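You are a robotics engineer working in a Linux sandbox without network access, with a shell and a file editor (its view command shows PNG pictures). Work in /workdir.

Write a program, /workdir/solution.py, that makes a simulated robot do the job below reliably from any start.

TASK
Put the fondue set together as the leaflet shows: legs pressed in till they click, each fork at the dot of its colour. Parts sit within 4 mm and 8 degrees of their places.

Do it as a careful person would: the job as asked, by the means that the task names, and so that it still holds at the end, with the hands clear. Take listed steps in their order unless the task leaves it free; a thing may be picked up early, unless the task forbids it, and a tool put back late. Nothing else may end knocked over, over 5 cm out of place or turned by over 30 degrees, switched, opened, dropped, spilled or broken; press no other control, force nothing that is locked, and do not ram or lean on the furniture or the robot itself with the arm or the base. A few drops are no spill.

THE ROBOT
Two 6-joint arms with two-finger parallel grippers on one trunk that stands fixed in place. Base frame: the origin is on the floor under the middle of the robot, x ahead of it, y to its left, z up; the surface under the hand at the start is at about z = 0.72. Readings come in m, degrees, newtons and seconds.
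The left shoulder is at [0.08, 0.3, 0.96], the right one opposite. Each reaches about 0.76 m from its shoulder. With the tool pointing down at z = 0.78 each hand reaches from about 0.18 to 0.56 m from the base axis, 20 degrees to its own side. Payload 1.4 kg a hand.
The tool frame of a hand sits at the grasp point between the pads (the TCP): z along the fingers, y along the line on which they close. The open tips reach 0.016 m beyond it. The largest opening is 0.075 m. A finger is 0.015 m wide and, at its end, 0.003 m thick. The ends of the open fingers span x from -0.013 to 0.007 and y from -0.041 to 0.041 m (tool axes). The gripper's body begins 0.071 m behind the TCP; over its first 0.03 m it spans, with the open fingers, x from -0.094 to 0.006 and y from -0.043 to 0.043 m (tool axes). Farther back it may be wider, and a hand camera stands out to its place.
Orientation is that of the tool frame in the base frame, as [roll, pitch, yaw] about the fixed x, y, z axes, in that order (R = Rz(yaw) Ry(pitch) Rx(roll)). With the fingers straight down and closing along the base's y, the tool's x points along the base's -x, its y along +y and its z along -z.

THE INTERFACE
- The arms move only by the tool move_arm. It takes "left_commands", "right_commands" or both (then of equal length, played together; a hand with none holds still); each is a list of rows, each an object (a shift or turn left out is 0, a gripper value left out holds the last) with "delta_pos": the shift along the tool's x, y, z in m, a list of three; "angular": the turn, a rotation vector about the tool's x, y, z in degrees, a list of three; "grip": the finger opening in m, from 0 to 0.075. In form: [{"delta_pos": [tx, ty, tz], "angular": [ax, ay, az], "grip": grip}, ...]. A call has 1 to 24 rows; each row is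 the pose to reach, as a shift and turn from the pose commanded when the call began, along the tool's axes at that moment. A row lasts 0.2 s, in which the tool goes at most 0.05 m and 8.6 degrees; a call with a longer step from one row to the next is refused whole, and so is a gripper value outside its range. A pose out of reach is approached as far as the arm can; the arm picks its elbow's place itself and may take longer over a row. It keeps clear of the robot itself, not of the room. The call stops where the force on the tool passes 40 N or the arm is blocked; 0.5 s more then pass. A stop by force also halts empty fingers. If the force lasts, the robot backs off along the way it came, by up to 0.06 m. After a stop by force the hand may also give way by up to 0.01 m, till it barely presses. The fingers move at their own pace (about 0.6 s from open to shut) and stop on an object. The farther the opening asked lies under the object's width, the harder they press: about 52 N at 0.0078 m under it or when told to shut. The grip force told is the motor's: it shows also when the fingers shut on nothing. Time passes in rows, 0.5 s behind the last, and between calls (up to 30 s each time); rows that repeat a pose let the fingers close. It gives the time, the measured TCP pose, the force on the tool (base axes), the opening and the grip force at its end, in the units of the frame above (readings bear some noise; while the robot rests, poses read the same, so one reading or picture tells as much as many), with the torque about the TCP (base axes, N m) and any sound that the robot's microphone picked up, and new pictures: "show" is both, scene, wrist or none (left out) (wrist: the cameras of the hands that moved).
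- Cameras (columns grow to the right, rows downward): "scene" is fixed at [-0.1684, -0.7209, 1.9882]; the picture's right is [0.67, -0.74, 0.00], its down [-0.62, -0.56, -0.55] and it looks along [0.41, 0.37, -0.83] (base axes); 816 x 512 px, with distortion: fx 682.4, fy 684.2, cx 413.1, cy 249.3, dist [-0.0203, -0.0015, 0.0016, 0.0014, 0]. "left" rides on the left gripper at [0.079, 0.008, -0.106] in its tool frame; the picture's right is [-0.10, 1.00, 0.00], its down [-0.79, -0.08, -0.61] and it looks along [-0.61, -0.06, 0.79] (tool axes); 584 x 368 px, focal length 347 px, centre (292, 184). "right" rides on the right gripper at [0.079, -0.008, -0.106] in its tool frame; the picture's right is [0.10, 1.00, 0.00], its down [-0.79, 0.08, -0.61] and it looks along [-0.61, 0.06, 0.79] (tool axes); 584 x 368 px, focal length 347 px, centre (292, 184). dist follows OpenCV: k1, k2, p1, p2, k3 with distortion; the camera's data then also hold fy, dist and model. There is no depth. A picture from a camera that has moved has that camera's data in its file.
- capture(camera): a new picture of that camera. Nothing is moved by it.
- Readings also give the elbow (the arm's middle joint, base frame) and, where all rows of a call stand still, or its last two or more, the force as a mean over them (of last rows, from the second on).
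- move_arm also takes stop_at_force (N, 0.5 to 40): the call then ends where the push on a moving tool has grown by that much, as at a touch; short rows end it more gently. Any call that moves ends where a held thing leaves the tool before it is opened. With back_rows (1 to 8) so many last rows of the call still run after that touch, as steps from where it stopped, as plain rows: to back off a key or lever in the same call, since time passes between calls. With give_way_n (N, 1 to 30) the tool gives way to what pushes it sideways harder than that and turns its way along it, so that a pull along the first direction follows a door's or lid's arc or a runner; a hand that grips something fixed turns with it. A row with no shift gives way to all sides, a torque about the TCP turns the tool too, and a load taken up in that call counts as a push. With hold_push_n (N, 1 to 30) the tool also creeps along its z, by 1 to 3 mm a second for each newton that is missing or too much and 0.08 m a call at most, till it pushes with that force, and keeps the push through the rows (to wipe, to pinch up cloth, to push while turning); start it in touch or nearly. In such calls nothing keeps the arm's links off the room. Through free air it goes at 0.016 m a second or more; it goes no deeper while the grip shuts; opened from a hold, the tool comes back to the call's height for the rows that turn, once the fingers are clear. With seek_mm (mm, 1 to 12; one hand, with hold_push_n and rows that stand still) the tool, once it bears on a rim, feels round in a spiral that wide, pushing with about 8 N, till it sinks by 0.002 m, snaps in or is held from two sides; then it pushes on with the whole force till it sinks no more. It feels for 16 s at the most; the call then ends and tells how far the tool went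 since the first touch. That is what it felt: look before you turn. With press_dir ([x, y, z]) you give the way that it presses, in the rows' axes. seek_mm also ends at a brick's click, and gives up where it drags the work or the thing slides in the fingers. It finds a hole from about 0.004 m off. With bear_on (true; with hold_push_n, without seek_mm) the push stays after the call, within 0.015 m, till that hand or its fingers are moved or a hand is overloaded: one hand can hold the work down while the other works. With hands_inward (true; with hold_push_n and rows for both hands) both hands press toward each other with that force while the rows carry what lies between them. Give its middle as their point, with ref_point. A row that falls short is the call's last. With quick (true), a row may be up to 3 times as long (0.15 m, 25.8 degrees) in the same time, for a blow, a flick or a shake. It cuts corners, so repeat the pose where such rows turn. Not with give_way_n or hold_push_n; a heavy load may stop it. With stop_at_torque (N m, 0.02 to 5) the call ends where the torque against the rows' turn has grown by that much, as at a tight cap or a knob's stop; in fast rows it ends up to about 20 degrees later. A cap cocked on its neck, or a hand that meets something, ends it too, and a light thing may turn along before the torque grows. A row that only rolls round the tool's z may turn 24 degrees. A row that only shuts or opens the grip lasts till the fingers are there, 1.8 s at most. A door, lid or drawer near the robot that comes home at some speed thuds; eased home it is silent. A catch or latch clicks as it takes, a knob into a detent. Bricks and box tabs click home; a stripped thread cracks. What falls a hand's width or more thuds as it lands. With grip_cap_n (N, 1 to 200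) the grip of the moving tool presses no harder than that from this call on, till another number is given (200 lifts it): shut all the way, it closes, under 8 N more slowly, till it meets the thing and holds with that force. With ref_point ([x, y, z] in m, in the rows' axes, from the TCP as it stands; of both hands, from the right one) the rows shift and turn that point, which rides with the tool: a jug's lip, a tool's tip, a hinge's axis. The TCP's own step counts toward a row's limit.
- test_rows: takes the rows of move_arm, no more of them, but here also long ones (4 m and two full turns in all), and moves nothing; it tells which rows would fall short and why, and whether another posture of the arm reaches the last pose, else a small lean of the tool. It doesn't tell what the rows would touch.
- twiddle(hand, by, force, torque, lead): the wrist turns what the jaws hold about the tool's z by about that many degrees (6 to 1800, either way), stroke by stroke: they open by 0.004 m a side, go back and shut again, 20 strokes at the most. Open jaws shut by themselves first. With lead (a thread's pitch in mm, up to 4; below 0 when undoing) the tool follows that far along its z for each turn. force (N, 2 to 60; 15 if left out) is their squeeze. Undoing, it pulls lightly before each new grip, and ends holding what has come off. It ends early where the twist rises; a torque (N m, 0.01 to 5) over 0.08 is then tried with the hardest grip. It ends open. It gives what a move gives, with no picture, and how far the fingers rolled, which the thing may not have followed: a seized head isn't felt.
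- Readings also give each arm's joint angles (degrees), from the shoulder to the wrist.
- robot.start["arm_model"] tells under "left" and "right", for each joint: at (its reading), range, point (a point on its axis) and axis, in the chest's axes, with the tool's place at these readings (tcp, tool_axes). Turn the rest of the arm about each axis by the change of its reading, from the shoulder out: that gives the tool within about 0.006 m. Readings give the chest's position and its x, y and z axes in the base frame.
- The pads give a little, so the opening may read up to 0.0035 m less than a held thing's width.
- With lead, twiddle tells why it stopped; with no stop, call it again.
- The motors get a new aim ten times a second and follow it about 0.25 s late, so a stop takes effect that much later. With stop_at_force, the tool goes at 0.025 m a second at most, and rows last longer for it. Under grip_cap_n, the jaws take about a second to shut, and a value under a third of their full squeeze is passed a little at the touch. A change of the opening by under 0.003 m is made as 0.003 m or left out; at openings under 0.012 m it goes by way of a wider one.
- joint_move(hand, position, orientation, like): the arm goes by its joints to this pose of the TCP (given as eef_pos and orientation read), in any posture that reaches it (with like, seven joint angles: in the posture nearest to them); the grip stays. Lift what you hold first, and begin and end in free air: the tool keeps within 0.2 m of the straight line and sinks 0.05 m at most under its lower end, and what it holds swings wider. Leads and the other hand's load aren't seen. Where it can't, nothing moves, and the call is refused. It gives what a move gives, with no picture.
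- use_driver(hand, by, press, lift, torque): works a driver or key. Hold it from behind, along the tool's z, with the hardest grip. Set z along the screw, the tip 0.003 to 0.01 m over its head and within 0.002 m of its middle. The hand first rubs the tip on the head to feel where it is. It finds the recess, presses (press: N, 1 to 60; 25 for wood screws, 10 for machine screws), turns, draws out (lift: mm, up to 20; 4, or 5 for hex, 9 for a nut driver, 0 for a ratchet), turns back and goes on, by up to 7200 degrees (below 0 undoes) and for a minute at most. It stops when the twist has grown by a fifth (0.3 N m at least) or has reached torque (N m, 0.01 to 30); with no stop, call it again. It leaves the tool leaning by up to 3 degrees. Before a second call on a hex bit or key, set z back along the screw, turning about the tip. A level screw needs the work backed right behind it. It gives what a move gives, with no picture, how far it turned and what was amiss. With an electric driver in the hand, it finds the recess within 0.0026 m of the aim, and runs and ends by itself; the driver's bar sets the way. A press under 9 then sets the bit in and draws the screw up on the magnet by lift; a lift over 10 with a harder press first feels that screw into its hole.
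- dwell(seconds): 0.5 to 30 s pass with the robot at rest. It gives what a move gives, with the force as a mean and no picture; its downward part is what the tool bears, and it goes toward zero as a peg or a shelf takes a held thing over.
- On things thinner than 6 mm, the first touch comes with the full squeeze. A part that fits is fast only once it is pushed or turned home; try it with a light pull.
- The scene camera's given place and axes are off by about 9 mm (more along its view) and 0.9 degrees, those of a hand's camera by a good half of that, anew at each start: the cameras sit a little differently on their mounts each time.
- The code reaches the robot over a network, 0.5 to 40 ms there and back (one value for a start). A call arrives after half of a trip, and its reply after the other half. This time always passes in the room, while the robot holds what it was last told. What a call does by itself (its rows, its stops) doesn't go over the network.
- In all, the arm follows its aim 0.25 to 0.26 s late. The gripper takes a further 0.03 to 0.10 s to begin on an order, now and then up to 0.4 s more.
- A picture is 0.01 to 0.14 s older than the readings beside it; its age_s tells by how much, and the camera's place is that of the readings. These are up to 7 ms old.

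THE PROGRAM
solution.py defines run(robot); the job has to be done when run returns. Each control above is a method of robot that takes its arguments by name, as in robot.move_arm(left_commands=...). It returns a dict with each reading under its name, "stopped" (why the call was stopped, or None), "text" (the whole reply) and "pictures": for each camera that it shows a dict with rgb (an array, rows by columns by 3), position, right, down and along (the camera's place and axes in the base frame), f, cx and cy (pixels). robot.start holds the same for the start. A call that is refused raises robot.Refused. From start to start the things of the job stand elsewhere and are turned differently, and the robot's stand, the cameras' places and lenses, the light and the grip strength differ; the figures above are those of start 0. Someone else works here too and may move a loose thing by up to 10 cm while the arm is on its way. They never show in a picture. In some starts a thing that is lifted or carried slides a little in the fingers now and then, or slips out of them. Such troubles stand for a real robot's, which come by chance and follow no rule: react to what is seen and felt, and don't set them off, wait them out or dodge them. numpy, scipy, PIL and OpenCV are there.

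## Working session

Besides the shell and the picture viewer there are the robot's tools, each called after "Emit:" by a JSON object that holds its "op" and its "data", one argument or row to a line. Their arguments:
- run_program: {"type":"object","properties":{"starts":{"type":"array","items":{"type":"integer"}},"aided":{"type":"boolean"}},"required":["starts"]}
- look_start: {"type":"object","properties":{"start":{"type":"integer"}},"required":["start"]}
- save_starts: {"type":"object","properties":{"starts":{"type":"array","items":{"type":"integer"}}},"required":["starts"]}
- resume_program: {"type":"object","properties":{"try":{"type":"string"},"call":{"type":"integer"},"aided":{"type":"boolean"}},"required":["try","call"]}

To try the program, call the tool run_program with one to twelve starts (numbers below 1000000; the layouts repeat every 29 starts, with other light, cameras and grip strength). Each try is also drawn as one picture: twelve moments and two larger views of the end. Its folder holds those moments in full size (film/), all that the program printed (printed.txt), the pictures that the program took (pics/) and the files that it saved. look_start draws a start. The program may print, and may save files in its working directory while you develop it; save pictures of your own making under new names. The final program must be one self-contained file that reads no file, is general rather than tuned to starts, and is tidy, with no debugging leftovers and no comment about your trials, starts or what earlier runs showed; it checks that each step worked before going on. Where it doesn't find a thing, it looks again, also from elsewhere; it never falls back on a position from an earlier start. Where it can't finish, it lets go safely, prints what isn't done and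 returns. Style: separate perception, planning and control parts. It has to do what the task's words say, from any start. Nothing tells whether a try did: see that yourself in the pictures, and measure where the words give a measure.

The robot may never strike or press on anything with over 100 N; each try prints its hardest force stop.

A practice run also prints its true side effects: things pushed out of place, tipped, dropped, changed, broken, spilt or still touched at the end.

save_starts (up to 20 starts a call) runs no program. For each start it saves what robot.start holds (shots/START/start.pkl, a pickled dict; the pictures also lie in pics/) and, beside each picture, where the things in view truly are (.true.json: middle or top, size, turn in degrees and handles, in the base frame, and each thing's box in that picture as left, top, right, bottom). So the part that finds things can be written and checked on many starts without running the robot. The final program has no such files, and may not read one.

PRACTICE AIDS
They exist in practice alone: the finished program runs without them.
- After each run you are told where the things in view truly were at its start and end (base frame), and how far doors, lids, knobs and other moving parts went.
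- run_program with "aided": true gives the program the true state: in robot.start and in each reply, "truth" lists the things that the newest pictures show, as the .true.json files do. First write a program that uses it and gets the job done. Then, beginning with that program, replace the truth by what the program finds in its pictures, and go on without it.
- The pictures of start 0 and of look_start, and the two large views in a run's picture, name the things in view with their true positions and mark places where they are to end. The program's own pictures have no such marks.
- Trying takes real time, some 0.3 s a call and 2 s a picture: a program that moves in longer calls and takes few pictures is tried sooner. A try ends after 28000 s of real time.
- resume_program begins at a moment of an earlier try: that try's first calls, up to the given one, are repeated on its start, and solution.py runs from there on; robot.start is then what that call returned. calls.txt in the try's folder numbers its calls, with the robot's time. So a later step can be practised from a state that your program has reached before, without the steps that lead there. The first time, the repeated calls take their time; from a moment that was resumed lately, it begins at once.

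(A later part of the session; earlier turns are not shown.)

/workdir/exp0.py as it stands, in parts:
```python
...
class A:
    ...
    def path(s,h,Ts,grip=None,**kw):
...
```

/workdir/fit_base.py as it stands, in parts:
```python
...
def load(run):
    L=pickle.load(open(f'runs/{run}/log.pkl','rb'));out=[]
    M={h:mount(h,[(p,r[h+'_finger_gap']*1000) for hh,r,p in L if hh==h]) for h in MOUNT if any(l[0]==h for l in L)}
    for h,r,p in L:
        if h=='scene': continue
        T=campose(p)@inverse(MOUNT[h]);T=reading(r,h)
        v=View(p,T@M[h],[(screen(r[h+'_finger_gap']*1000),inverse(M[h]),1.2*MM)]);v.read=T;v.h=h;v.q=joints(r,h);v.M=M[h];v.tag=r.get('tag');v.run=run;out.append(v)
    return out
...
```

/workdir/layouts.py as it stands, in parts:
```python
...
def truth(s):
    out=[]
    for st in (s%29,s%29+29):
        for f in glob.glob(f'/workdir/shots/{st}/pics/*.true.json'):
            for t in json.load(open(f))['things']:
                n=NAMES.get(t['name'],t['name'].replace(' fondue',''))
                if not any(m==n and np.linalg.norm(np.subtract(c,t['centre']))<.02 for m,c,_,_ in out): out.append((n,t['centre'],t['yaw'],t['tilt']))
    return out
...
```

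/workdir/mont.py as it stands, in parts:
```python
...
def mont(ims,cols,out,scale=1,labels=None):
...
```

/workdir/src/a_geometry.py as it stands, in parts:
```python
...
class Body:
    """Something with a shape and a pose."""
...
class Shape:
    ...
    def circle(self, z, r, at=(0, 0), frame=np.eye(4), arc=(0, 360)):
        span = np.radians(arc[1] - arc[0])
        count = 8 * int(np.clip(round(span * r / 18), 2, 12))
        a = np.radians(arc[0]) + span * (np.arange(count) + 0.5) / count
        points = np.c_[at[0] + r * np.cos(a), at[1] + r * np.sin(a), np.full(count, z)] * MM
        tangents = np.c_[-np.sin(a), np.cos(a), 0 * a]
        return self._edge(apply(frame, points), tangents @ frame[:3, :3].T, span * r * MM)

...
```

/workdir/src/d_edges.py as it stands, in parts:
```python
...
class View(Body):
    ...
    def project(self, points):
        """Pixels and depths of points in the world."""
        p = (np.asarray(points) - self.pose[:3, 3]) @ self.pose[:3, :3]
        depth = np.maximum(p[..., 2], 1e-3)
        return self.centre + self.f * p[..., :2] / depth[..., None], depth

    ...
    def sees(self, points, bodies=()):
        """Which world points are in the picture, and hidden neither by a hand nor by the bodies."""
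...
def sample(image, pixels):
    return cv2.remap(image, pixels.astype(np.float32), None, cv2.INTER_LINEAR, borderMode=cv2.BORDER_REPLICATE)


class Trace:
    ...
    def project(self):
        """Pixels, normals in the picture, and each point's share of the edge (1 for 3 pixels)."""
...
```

```bash
cd /workdir; cat tools.py devworld.py t2.py layouts.py mont.py; python3 layouts.py | head -70
```

```text
import sys;sys.path.insert(0,'/workdir/src');sys.path.insert(0,'/workdir')
from d_edges import *
import pickle,glob,json,d_edges
d_edges.Body=Body
from mont import mont
np.set_printoptions(precision=2,suppress=True,linewidth=170)
def campose(p):
    R=np.c_[p['right'],p['down'],p['along']];u,_,v=np.linalg.svd(R);return pose(u@v,p['position'])
def draw(view,bodies,others=(),s=2,crop=None,gam=.65,flip=True):
    im=(255*(view.rgb[...,::-1]/255.)**gam).astype(np.uint8)
    im=cv2.resize(im,None,fx=s,fy=s,interpolation=cv2.INTER_CUBIC)
    allp=[]
    for b in bodies:
        t=Trace(view,b,list(others)+list(bodies))
        if not len(t): continue
        px=t.project()[0];_,bel,_,_=t.match(1.0);allp.append(px)
        for p,w in zip(px,bel):
            cv2.circle(im,tuple(((p+.5)*s*16-8).astype(int)),int(16*(.5 if s<3 else .9)),(0,255,0) if w>.3 else (255,0,255),-1,cv2.LINE_AA,4)
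    if crop and allp:
        c=((allp[0].min(0)+allp[0].max(0))/2*s).astype(int);w,h=crop
        x=int(np.clip(c[0]-w//2,0,im.shape[1]-w));y=int(np.clip(c[1]-h//2,0,im.shape[0]-h));im=im[y:y+h,x:x+w]
    return np.ascontiguousarray(im[::-1,::-1]) if flip else im
def shapefit(build,params,free,items,reach=1.0,priors=None,iters=4,sig=3.0,others=lambda it:()):
    """items: list of (view, body, movable(Body), (prior pose, weights), builder kwargs). Schur-solves shape params + one pose per item."""
    p0=dict(params)
    for it in range(iters):
        n=len(free);H=np.eye(n)/sig**2;b=np.array([(p0[k]-params[k])/sig**2 for k in free]);keep=[];cache={}
        for view,body,mov,pr,kw in items:
            key=repr(kw)
            if key not in cache: cache[key]=[build(params,**kw)]+[build(dict(params,**{k:params[k]+1e-4}),**kw) for k in free]
            S=cache[key];body.shape=S[0]
            eye=apply(inverse(body.pose),view.pose[:3,3])
            P,Tn,sp=S[0].outline(eye);seen=view.sees(apply(body.pose,P),[body,*others(view)])
            if seen.sum()<5: continue
            t=Trace(view,body,others(view));off,Jb,Jc=t.equations(reach)
            Jp=np.zeros((len(off),n))
            for j in range(n):
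                P2=S[j+1].outline(eye)[0]
                if len(P2)==len(P): Jp[:,j]=(((P2-P)[seen]@body.pose[:3,:3].T)*Jb[:,:3]).sum(1)/1e-4
            J=Jb if mov is body else Jc
            keep.append((mov,pr,J,Jp,off))
        groups={}
        for mov,pr,J,Jp,off in keep: groups.setdefault(mov,[pr,[],[],[]]);g=groups[mov];g[1].append(J);g[2].append(Jp);g[3].append(off)
        back=[]
        for mov,(pr,J,Jp,off) in groups.items():
            J,Jp,off=np.vstack(J),np.vstack(Jp),np.concatenate(off);W=pr[1].T@pr[1]
            A=np.linalg.inv(J.T@J+W);c=J.T@off+W@step_between(mov.pose,pr[0]);B=J.T@Jp
            H+=Jp.T@Jp-B.T@A@B;b+=Jp.T@off-B.T@A@c;back.append((mov,A,B,c))
        d=np.linalg.solve(H,b)
        for k,x in zip(free,d): params[k]+=x
        for mov,A,B,c in back: mov.pose=nudged(mov.pose,A@(c-B@d))
    sd=np.sqrt(np.diag(np.linalg.inv(H)))
    return ' '.join(f'{k}={params[k]:.2f}({s:.2f})' for k,s in zip(free,sd))
def shift_search(view,body,R=30,others=()):
    t=Trace(view,body,others);px,nm,sh=t.project();gx,gy=view.slopes
    ks=np.arange(-R,R+1);acc=np.zeros((len(ks),)*2,np.float32)
    E=[]
    for k in range(12):
        a=np.pi*k/12;m=norm(gx*np.cos(a)+gy*np.sin(a),axis=2);tot=np.sqrt((gx**2+gy**2).sum(2))
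        E.append(np.pad(cv2.GaussianBlur((m/(tot+1e-6))**8*tot**2/(tot**2+.045**2),(0,0),1.5),R+1))
    for p,n,w in zip(px,nm,sh):
        k=int(round(np.arctan2(n[1],n[0])/np.pi*12))%12;x,y=np.round(p).astype(int)+1
        acc+=w*E[k][y:y+2*R+1,x:x+2*R+1]
    j,i=np.unravel_index(acc.argmax(),acc.shape);return np.array([ks[i],ks[j]])
import sys;sys.path.insert(0,'/workdir/src')
from f_planning import *
from layouts import truth
np.set_printoptions(precision=3,suppress=True,linewidth=170)
class FakeArm:
    def __init__(s,side): s.side=side
    def reading_for(s,T): return T
    def reaches(s,T): return solve(s.side,T)[1]>SLACK
def world(s):
    T=truth(s);parts=[]
    o=[t for t in T if t[0]=='orange fork'][0][1];rack=Body(RACK_SHAPE,pose(p=(o[0]+.09,o[1]-.003,MAT)),'rack');mat=Body(MAT_SHAPE,rack.pose,'mat')
    for n,c,yaw,tilt in T:
        if n=='base': base=Body(BASE_BULK,pose(rot_z(yaw+90),(c[0],c[1],MAT)),'base')
        elif 'fork' not in n:
            k=KINDS[n];R=rot_z(yaw-90 if n=='pot' else yaw+90)
            if tilt: R=rot_y(tilt if c[0]>.4 else -tilt)@R
            m=k.shape.bounds.mean(0) if n!='ring' else [0,0,.006]
            parts.append(Part(k,pose(R,np.array(c)-R@m)))
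    holders=[Body(HOLDER,rack.pose@pose(p=(.186,.804+.05*k,0)),'holder') for k in range(3)]
    for h in holders: p=Part(KINDS['leg'],h.pose);p.stuck=.019;parts.append(p)
    for x in PITCH: p=Part(KINDS['fork'],rack.pose@pose(p=(x*MM,0,RACK*MM)));p.stuck=-FORK_TIP*MM;parts.append(p)
    return base,[rack,mat,*holders],parts
from devworld import *
import time
arms=[FakeArm(s) for s in SIDES]
for s in range(int(sys.argv[1]),int(sys.argv[2])):
    base,fixed,parts=world(s);out=[];t=time.time()
    for p in parts:
        if p.name in('leg','fork'): continue
        res=[]
        for dx in (0,.025,.045,.07,.1,.13):
            b=base.at(shifted(base.pose,(-dx,0,0)))
            st=[Station(a,p.kind,p.pose,[b,*fixed,*[q for q in parts if q is not p]],p.stuck) for a in arms]
            tr=best_stop(st)
            if tr: res.append(f'{dx*1000:.0f}:{tr.side[0]}{tr.cost:.1f}')
            if tr and tr.cost<4 or p.place[0]<base.place[0]+.1: break
        if not(tr and dx==0 and tr.cost<4): out.append(f'{p.name}({p.place[0]*1000:.0f},{p.place[1]*1000:.0f}) {" ".join(res) or "NONE"}')
    print(s,f'{time.time()-t:.0f}s',' | '.join(out),flush=True)
import json,glob,numpy as np
NAMES={'fondue base':'base','fondue burner':'burner','fuel tin':'tin','burner cover':'cover','flame snuffer':'snuffer','pot ring':'ring','fondue pot':'pot','splash guard':'guard','sauce cup':'cup'}
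def truth(s):
    out=[]
    for st in (s%29,s%29+29):
        for f in glob.glob(f'/workdir/shots/{st}/pics/*.true.json'):
            for t in json.load(open(f))['things']:
                n=NAMES.get(t['name'],t['name'].replace(' fondue',''))
                if not any(m==n and np.linalg.norm(np.subtract(c,t['centre']))<.02 for m,c,_,_ in out): out.append((n,t['centre'],t['yaw'],t['tilt']))
    return out
if __name__=='__main__':
    for s in range(29):
        T=truth(s);f=lambda t:f"{t[1][0]*1000:.0f},{t[1][1]*1000:.0f}"+(f"/{t[3]}" if t[3] else '')
        fk=[t for t in T if t[0]=='orange fork']
        print(s,'rack',f(fk[0]) if fk else '?',' '.join(t[0][:3]+' '+f(t)+(f'@{t[2]+90:.0f}' if t[0] in('base','pot','ring') and t[2]!=-90 else '') for t in sorted(T,key=lambda t:t[0]) if 'fork' not in t[0]))
import cv2,numpy as np,sys
def mont(ims,cols,out,scale=1,labels=None):
    ims=[cv2.imread(i) if isinstance(i,str) else i for i in ims]
    ims=[cv2.resize(i,None,fx=scale,fy=scale,interpolation=cv2.INTER_AREA if scale<1 else cv2.INTER_CUBIC) for i in ims]
    h=max(i.shape[0] for i in ims);w=max(i.shape[1] for i in ims)
    rows=-(-len(ims)//cols)
    M=np.zeros((rows*h,cols*w,3),np.uint8)
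    for k,i in enumerate(ims):
        if i.ndim==2: i=cv2.cvtColor(i,cv2.COLOR_GRAY2BGR)
        i=i.copy()
        if labels: cv2.putText(i,str(labels[k]),(4,16),cv2.FONT_HERSHEY_SIMPLEX,.5,(0,255,255),1,cv2.LINE_AA)
        M[k//cols*h:k//cols*h+i.shape[0],k%cols*w:k%cols*w+i.shape[1]]=i
    cv2.imwrite(out,M)
0 rack 255,-537 bas 385,-110 bur 510,-310 cov 420,-310 cup 262,135 cup 195,43/21 cup 415,185 gua 470,-430 pot 350,298@182 rin 292,-425 snu 330,-310 tin 197,-213/26
1 rack 255,-587 bas 385,-160 bur 592,-231/10 cov 590,-393/10 cup 234,63 cup 358,85 cup 709,285 cup 701,131 gua 470,-480 pot 372,233@157 rin 292,-475 snu 371,-639 tin 187,-345/15
2 rack 304,-535 bas 430,-106@1 bur 625,-116/14 cov 467,-306 cup 308,90 cup 409,97 cup 658,84 cup 697,272 gua 518,-426 pot 340,299@234 rin 341,-422@1 snu 361,-297 tin 276,-304
3 rack 305,-537 bas 435,-110 bur 627,-200/15 cov 682,-43 cup 246,128/23 cup 391,115 cup 467,130 cup 686,150 gua 520,-430 pot 449,346@-89 rin 295,-430@4 snu 243,-205/33 tin 448,-316
4 rack 301,-536 bas 426,-108@1 bur 465,-416 cov 557,-334 cup 274,140 cup 363,113 cup 562,111 cup 707,-78 gua 584,-462 pot 423,298@204 rin 337,-424@1 snu 373,-308 tin 311,-308
5 rack 305,-537 bas 435,-110 bur 635,-302/12 cov 470,-310 cup 308,99 cup 383,182 cup 536,101 cup 628,36/18 gua 520,-430 pot 380,354@245 rin 342,-425 snu 242,-283/8 tin 309,-314
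6 rack 260,-464 bas 385,-35@1 bur 583,-161/13 cov 422,-235 cup 338,189 cup 417,211 cup 667,-34 cup 232,182 gua 474,-354 pot 322,329@181 rin 296,-352@1 snu 283,-225 tin 191,-243/17
7 rack 255,-537 bas 385,-110 bur 665,-98 cov 420,-310 cup 304,105 cup 631,-12 cup 714,241 gua 470,-430 pot 247,293@266 rin 292,-425 snu 360,-586 tin 250,-310
8 rack 289,-541 bas 424,-115@-1 bur 617,-160/14 cov 457,-315 cup 276,102 cup 364,136 cup 700,122 cup 737,268 gua 505,-436 pot 370,251@179 rin 328,-429@-1 snu 367,-314 tin 287,-314
9 rack 256,-547 bas 387,-120 bur 512,-320 cov 422,-320 cup 239,101 cup 333,68 cup 627,-56 cup 578,119/21 gua 471,-440 pot 303,289@-42 rin 294,-435 snu 312,-323 tin 209,-199
10 rack 305,-537 bas 435,-110 bur 646,-36 cov 470,-310 cup 305,115 cup 430,94 cup 461,302 cup 606,81 gua 520,-430 pot 313,286@263 rin 342,-425 snu 307,-319 tin 237,-268/16
11 rack 255,-587 bas 385,-160 bur 589,-271/11 cov 420,-360 cup 230,41 cup 352,101 cup 701,141 cup 435,84 gua 535,-427 pot 372,261@-10 rin 293,-475 snu 330,-360 tin 187,-222/15
12 rack 255,-537 bas 385,-110 bur 671,-88 cov 411,-307 cup 197,141/25 cup 339,95 cup 503,143 cup 722,88 gua 470,-430 pot 327,255@180 rin 293,-425 snu 192,-225/8 tin 250,-310
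13 rack 255,-487 bas 385,-60 bur 576,-203/16 cov 420,-260 cup 298,153 cup 588,287/13 cup 631,-37 gua 470,-380 pot 339,354@227 rin 283,-387@175 snu 330,-260 tin 206,-217
14 rack 305,-537 bas 435,-110 bur 685,-73 cov 470,-310 cup 305,115 cup 391,115 cup 705,316 cup 651,159 gua 520,-430 pot 377,255@180 rin 342,-425 snu 263,-300 tin 246,-158/25
15 rack 255,-487 bas 385,-60 bur 547,-252 cov 575,-140/14 cup 228,133 cup 385,183 cup 676,236 cup 707,65 gua 519,-373 pot 352,358@17 rin 292,-375 tin 361,-262
16 rack 305,-587 bas 435,-160 bur 560,-360 cov 470,-360 cup 274,90 cup 421,45 cup 634,-221/14 cup 753,174 gua 520,-480 pot 433,309/8@22 rin 342,-475 snu 324,-367 tin 262,-363
17 rack 305,-537 bas 435,-110 bur 608,-306 cov 470,-310 cup 272,91 cup 365,105 cup 492,129 cup 667,-51 gua 520,-430 pot 403,296@217 rin 342,-425 snu 380,-310 tin 300,-310
18 rack 292,-547 bas 431,-123@-1 bur 552,-326 cov 462,-324 cup 282,100 cup 394,80 cup 690,44 cup 711,-57 gua 509,-445 pot 352,287@201 rin 332,-436@-1 snu 324,-327 tin 238,-327/26
19 rack 343,-527 bas 475,-100 bur 714,-87 cov 509,-300 cup 315,102 cup 469,99 cup 561,100 cup 677,68/14 gua 558,-421 pot 419,265@180 rin 344,-414@264 snu 419,-300 tin 436,-587
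20 rack 305,-537 bas 435,-110 bur 640,-299/11 cov 470,-310 cup 259,90 cup 445,151 cup 528,313 cup 712,161 gua 520,-430 pot 337,308@209 rin 319,-437@180 snu 380,-310 tin 245,-185/22
21 rack 303,-520 bas 430,-92 bur 588,-299 cov 466,-292 cup 276,122 cup 422,126 cup 664,-64 cup 731,209 gua 545,-427 pot 395,293@170 rin 339,-407 snu 238,-163/32 tin 296,-293
22 rack 257,-499 bas 378,-70@1 bur 507,-267 cov 417,-269 cup 334,164 cup 385,245 cup 663,68 cup 574,-48/16 gua 543,-394 pot 260,321@-88 rin 292,-387@1 snu 305,-258 tin 247,-273
23 rack 355,-537 bas 449,-95@-84 bur 681,-256/13 cov 520,-310 cup 339,265 cup 495,124 cup 779,167 cup 636,139 gua 570,-430 pot 497,322@266 rin 392,-425 snu 430,-310 tin 350,-310
24 rack 355,-487 bas 485,-60 bur 688,-282/11 cov 520,-260 cup 318,140 cup 401,155 cup 738,13 cup 654,135 gua 570,-380 pot 388,307@191 rin 392,-375 snu 430,-260 tin 293,-200/20
25 rack 305,-537 bas 435,-110 bur 694,-40 cov 470,-310 cup 265,133 cup 363,127 cup 477,115 cup 717,266 gua 520,-430 pot 409,303@207 rin 342,-425 snu 380,-310 tin 298,-317
26 rack 304,-535 bas 434,-108 bur 652,-81 cov 469,-308 cup 304,117 cup 410,127 cup 693,206 cup 622,115/24 gua 519,-428 pot 397,299@-85 rin 353,-421@182 snu 379,-308 tin 244,-107/22
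27 rack 255,-487 bas 385,-60 bur 551,-318 cov 420,-260 cup 235,151 cup 332,158 cup 602,8 cup 748,132 gua 544,-441 pot 292,343@35 rin 292,-375 snu 192,-372/8 tin 266,-267
28 rack 355,-487 bas 485,-60 bur 682,-214/13 cov 520,-260 cup 500,291 cup 480,167 cup 679,-87/18 cup 660,212 gua 570,-380 pot 346,329@90 rin 360,-399@269 snu 393,-262 tin 318,-255
```

View /workdir/start0/pics/000_scene.png

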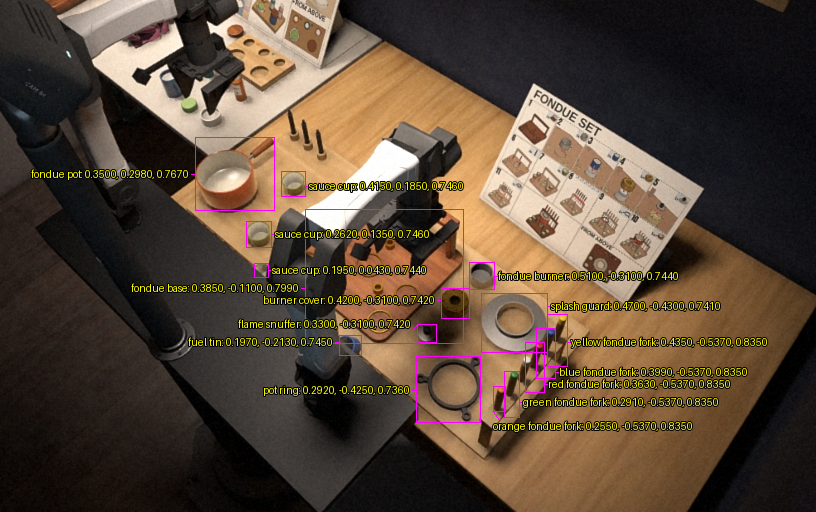

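```bash
cd /workdir; cat > t4.py <<'E'
import os;os.environ['OMP_NUM_THREADS']='1'
import sys;sys.path.insert(0,'/workdir/src')
from h_eyes import *
from tools import *
V,B,C=pickle.load(open(sys.argv[1]+'/survey.pkl','rb'))
mont([np.ascontiguousarray((255*(v.rgb[::-1,::-1,::-1]/255.)**.7).astype(np.uint8)) for v in V],5,'v/a.png',.62,labels=range(len(V)))
E
python3 t4.py runs/009_start19; ls runs/009_start19; cat shots/19/pics/*scene.true.json | head -c 1500
```

```text
calls.txt
film
film.png
pics
printed.txt
solution.py
survey.pkl
{"time_s": 0.0, "things": [{"name": "fondue base", "centre": [0.475, -0.1, 0.799], "size": [0.296, 0.286, 0.14], "yaw": -90.0, "tilt": 0, "foot_top_z": [0.729, 0.869], "box": [300, 110, 480, 303]}, {"name": "fondue burner", "centre": [0.714, -0.087, 0.735], "size": [0.052, 0.052, 0.03], "yaw": 90.0, "tilt": 0, "foot_top_z": [0.72, 0.75], "box": [401, 87, 427, 117]}, {"name": "fuel tin", "centre": [0.436, -0.587, 0.738], "size": [0.043, 0.043, 0.036], "yaw": 25.0, "tilt": 0, "foot_top_z": [0.72, 0.756], "box": [631, 284, 651, 305]}, {"name": "burner cover", "centre": [0.509, -0.3, 0.742], "size": [0.06, 0.06, 0.027], "yaw": -90.0, "tilt": 0, "foot_top_z": [0.729, 0.756], "box": [480, 206, 502, 239]}, {"name": "flame snuffer", "centre": [0.419, -0.3, 0.742], "size": [0.04, 0.04, 0.027], "yaw": -90.0, "tilt": 0, "foot_top_z": [0.729, 0.756]}, {"name": "pot ring", "centre": [0.344, -0.414, 0.736], "size": [0.135, 0.129, 0.014], "yaw": 174.0, "tilt": 0, "foot_top_z": [0.729, 0.743], "box": [544, 309, 570, 343]}, {"name": "fondue pot", "centre": [0.419, 0.265, 0.767], "size": [0.132, 0.216, 0.076], "yaw": 90.0, "tilt": 0, "foot_top_z": [0.729, 0.805], "box": [147, 138, 229, 254]}, {"name": "splash guard", "centre": [0.558, -0.421, 0.741], "size":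 [0.136, 0.136, 0.025], "yaw": -90.0, "tilt": 0, "foot_top_z": [0.729, 0.754], "box": [528, 179, 597, 248]}, {"name": "sauce cup", "centre": [0.315, 0.102, 0.746], "size": [0.054, 0.051, 0.035], "yaw": -69.0, "tilt": 0, "foot_top_z": [0.729
```

View /workdir/v/a.png

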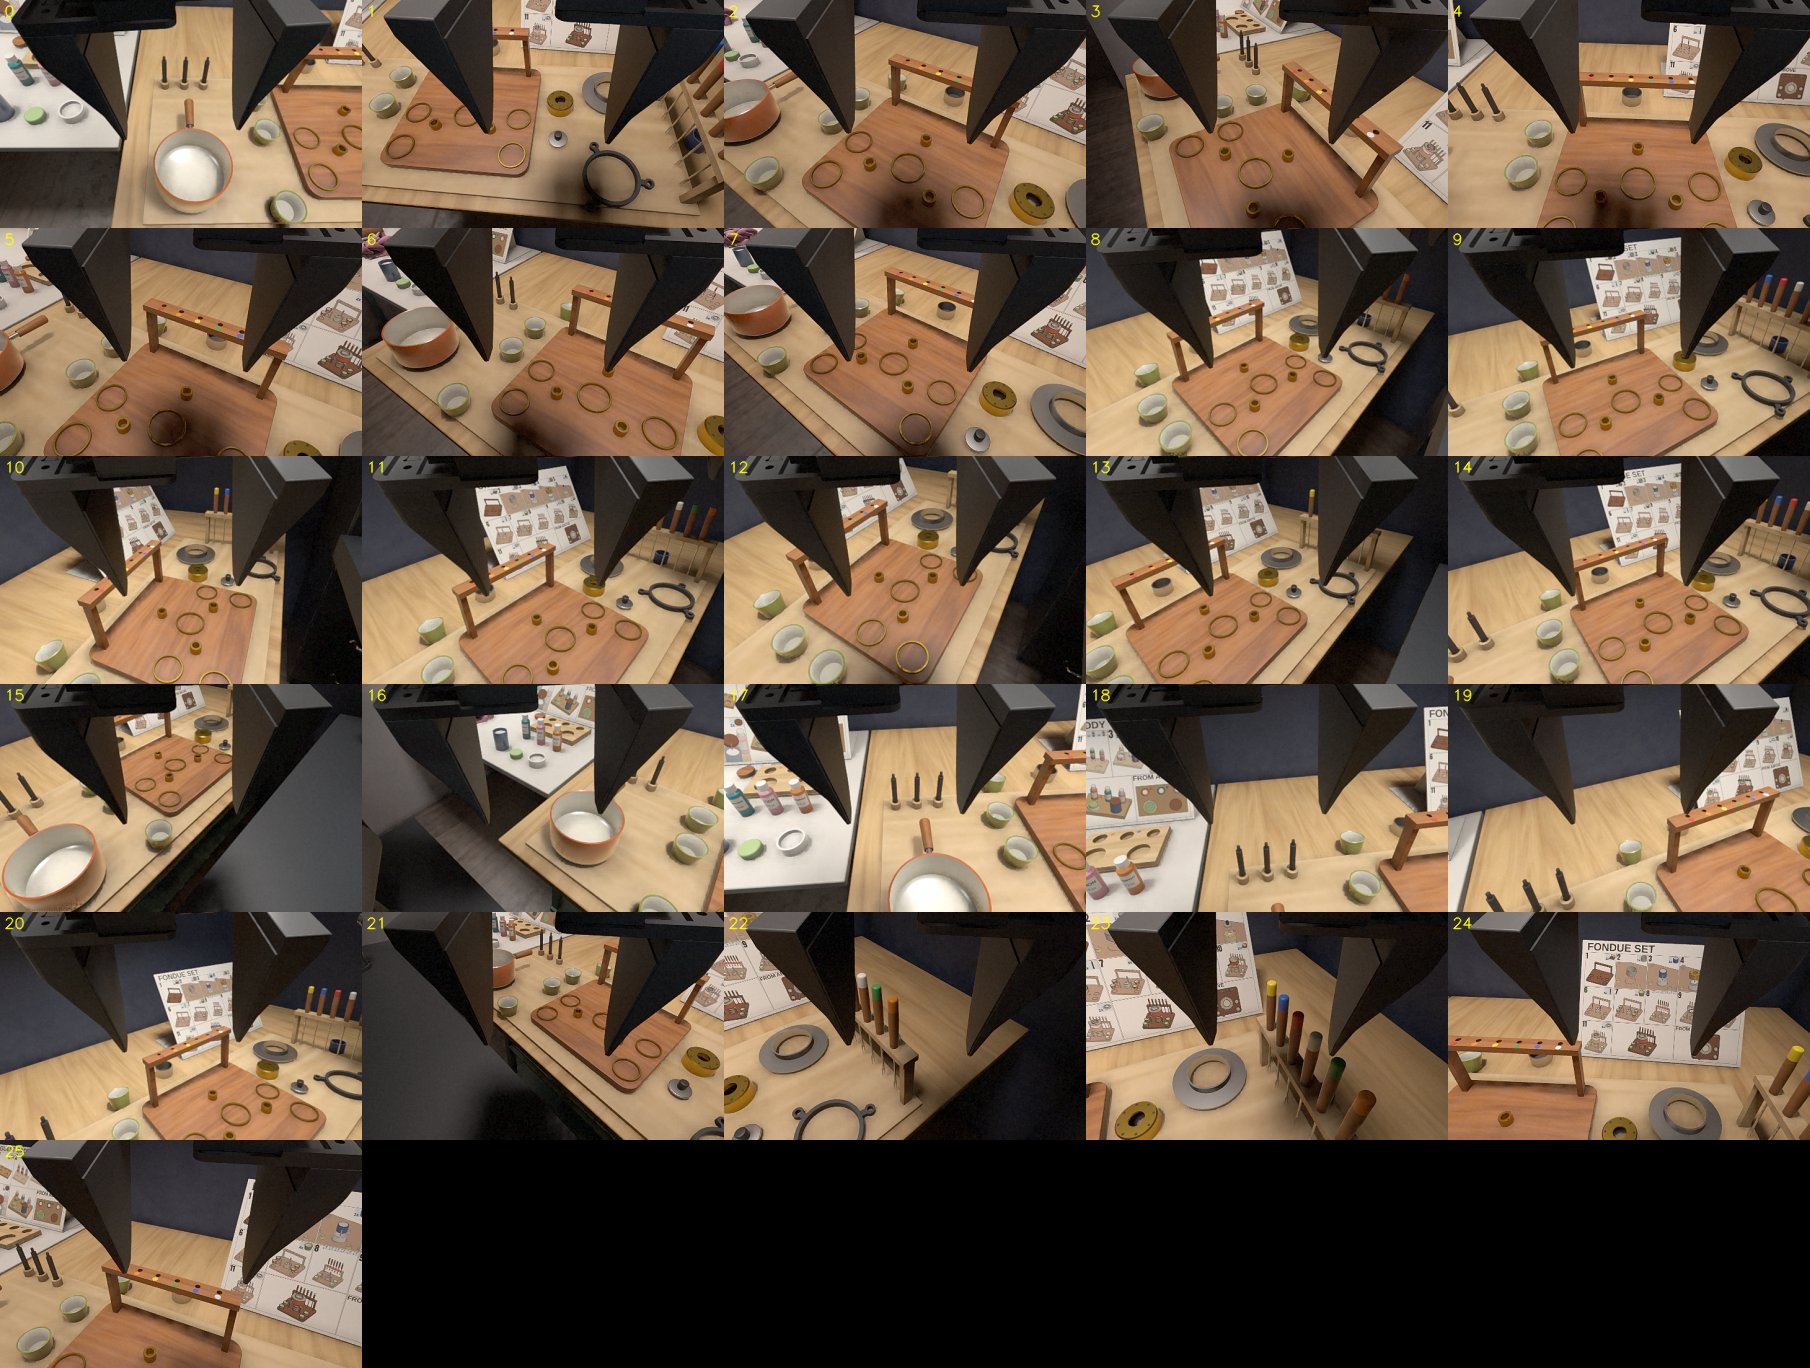

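```bash
cd /workdir; cat > t5.py <<'E'
import os;os.environ['OMP_NUM_THREADS']='1'
import sys,time;sys.path.insert(0,'/workdir/src')
from h_eyes import *
from tools import *
from layouts import truth
def tint(rgb):
    l=np.log(np.asarray(rgb,np.float32)+4)
    return np.stack([l[...,0]-l[...,2],l[...,1]-(l[...,0]+l[...,2])/2,l.mean(-1)],-1)
out=[]
for s in (1,19,23,12):
    V,B,C=pickle.load(open(f'runs/009_start{s}/survey.pkl','rb'));base=Body(BASE,B)
    t=time.time()
    xs,ys=np.arange(.14,.86,.005),np.arange(-.74,.44,.005)
    P=np.stack(np.meshgrid(xs,ys,[.742],indexing='ij'),-1).reshape(-1,3)
    S=np.zeros(len(P));W=np.zeros(len(P));RGB=np.zeros((len(P),3))
    for v in V:
        seen=v.sees(P,[base]);px,d=v.project(P[seen])
        c=sample(cv2.GaussianBlur(v.rgb,(0,0),1),px[None].astype(np.float32))[0] if seen.sum()<32000 else None
        f=tint(c);core=(P[seen,0]>.25)&(P[seen,0]<.8)&(P[seen,1]>-.55)&(P[seen,1]<.36)&(f[:,2]>3.5)
        wood=np.median(f[core],0)
        if s==19: print(wood,core.sum())
        e=f-wood
        odd=np.maximum(np.hypot(e[:,0]/.3,e[:,1]/.09),-e[:,2]/1.1)
        odd=odd**4/(1+odd**4)
        w=(.3/d)**2
        S[seen]+=w*odd;W[seen]+=w;RGB[seen]+=w[:,None]*c
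    print(time.time()-t)
    im=(255*S/(W+.1)).reshape(len(xs),len(ys)).astype(np.uint8);im=cv2.cvtColor(im,cv2.COLOR_GRAY2BGR)
    im[(W==0).reshape(im.shape[:2])]=(80,0,0)
    im2=(RGB/(W[:,None]+1e-6)).reshape(len(xs),len(ys),3)[...,::-1].astype(np.uint8)
    for i in (im,im2):
        i=cv2.resize(i,None,fx=3,fy=3)
        for n,c,_,_ in truth(s): cv2.circle(i,(int((c[1]+.74)/.005*3+1),int((c[0]-.14)/.005*3+1)),2,(0,0,255),-1)
        out.append(np.ascontiguousarray(i[::-1,::-1]))
mont(out,2,'v/a.png')
E
python3 t5.py
```

```text
2.109675407409668
[0.6  0.07 4.96] 6185
[0.64 0.06 4.8 ] 7935
[0.67 0.06 4.75] 6470
[0.71 0.07 4.76] 6047
[0.67 0.07 4.84] 6911
[0.67 0.06 4.76] 5608
[0.71 0.07 4.76] 6877
[0.69 0.06 4.78] 7750
[0.6  0.08 4.95] 8317
[0.61 0.08 4.93] 8712
[0.63 0.08 4.96] 6858
[0.62 0.08 4.95] 7639
[0.6  0.08 4.93] 6781
[0.61 0.08 4.89] 7689
[0.62 0.08 4.96] 8436
[0.59 0.07 4.97] 7561
[0.6  0.07 4.97] 4847
[0.63 0.08 5.06] 5521
[0.69 0.09 4.99] 4652
[0.68 0.09 5.04] 5993
[0.64 0.08 4.99] 7826
[0.67 0.06 4.79] 7781
[0.63 0.05 4.8 ] 3992
[0.63 0.05 4.81] 4071
[0.66 0.06 4.82] 5016
[0.71 0.07 4.8 ] 6379
2.0075225830078125
1.6999731063842773
1.7287547588348389
```

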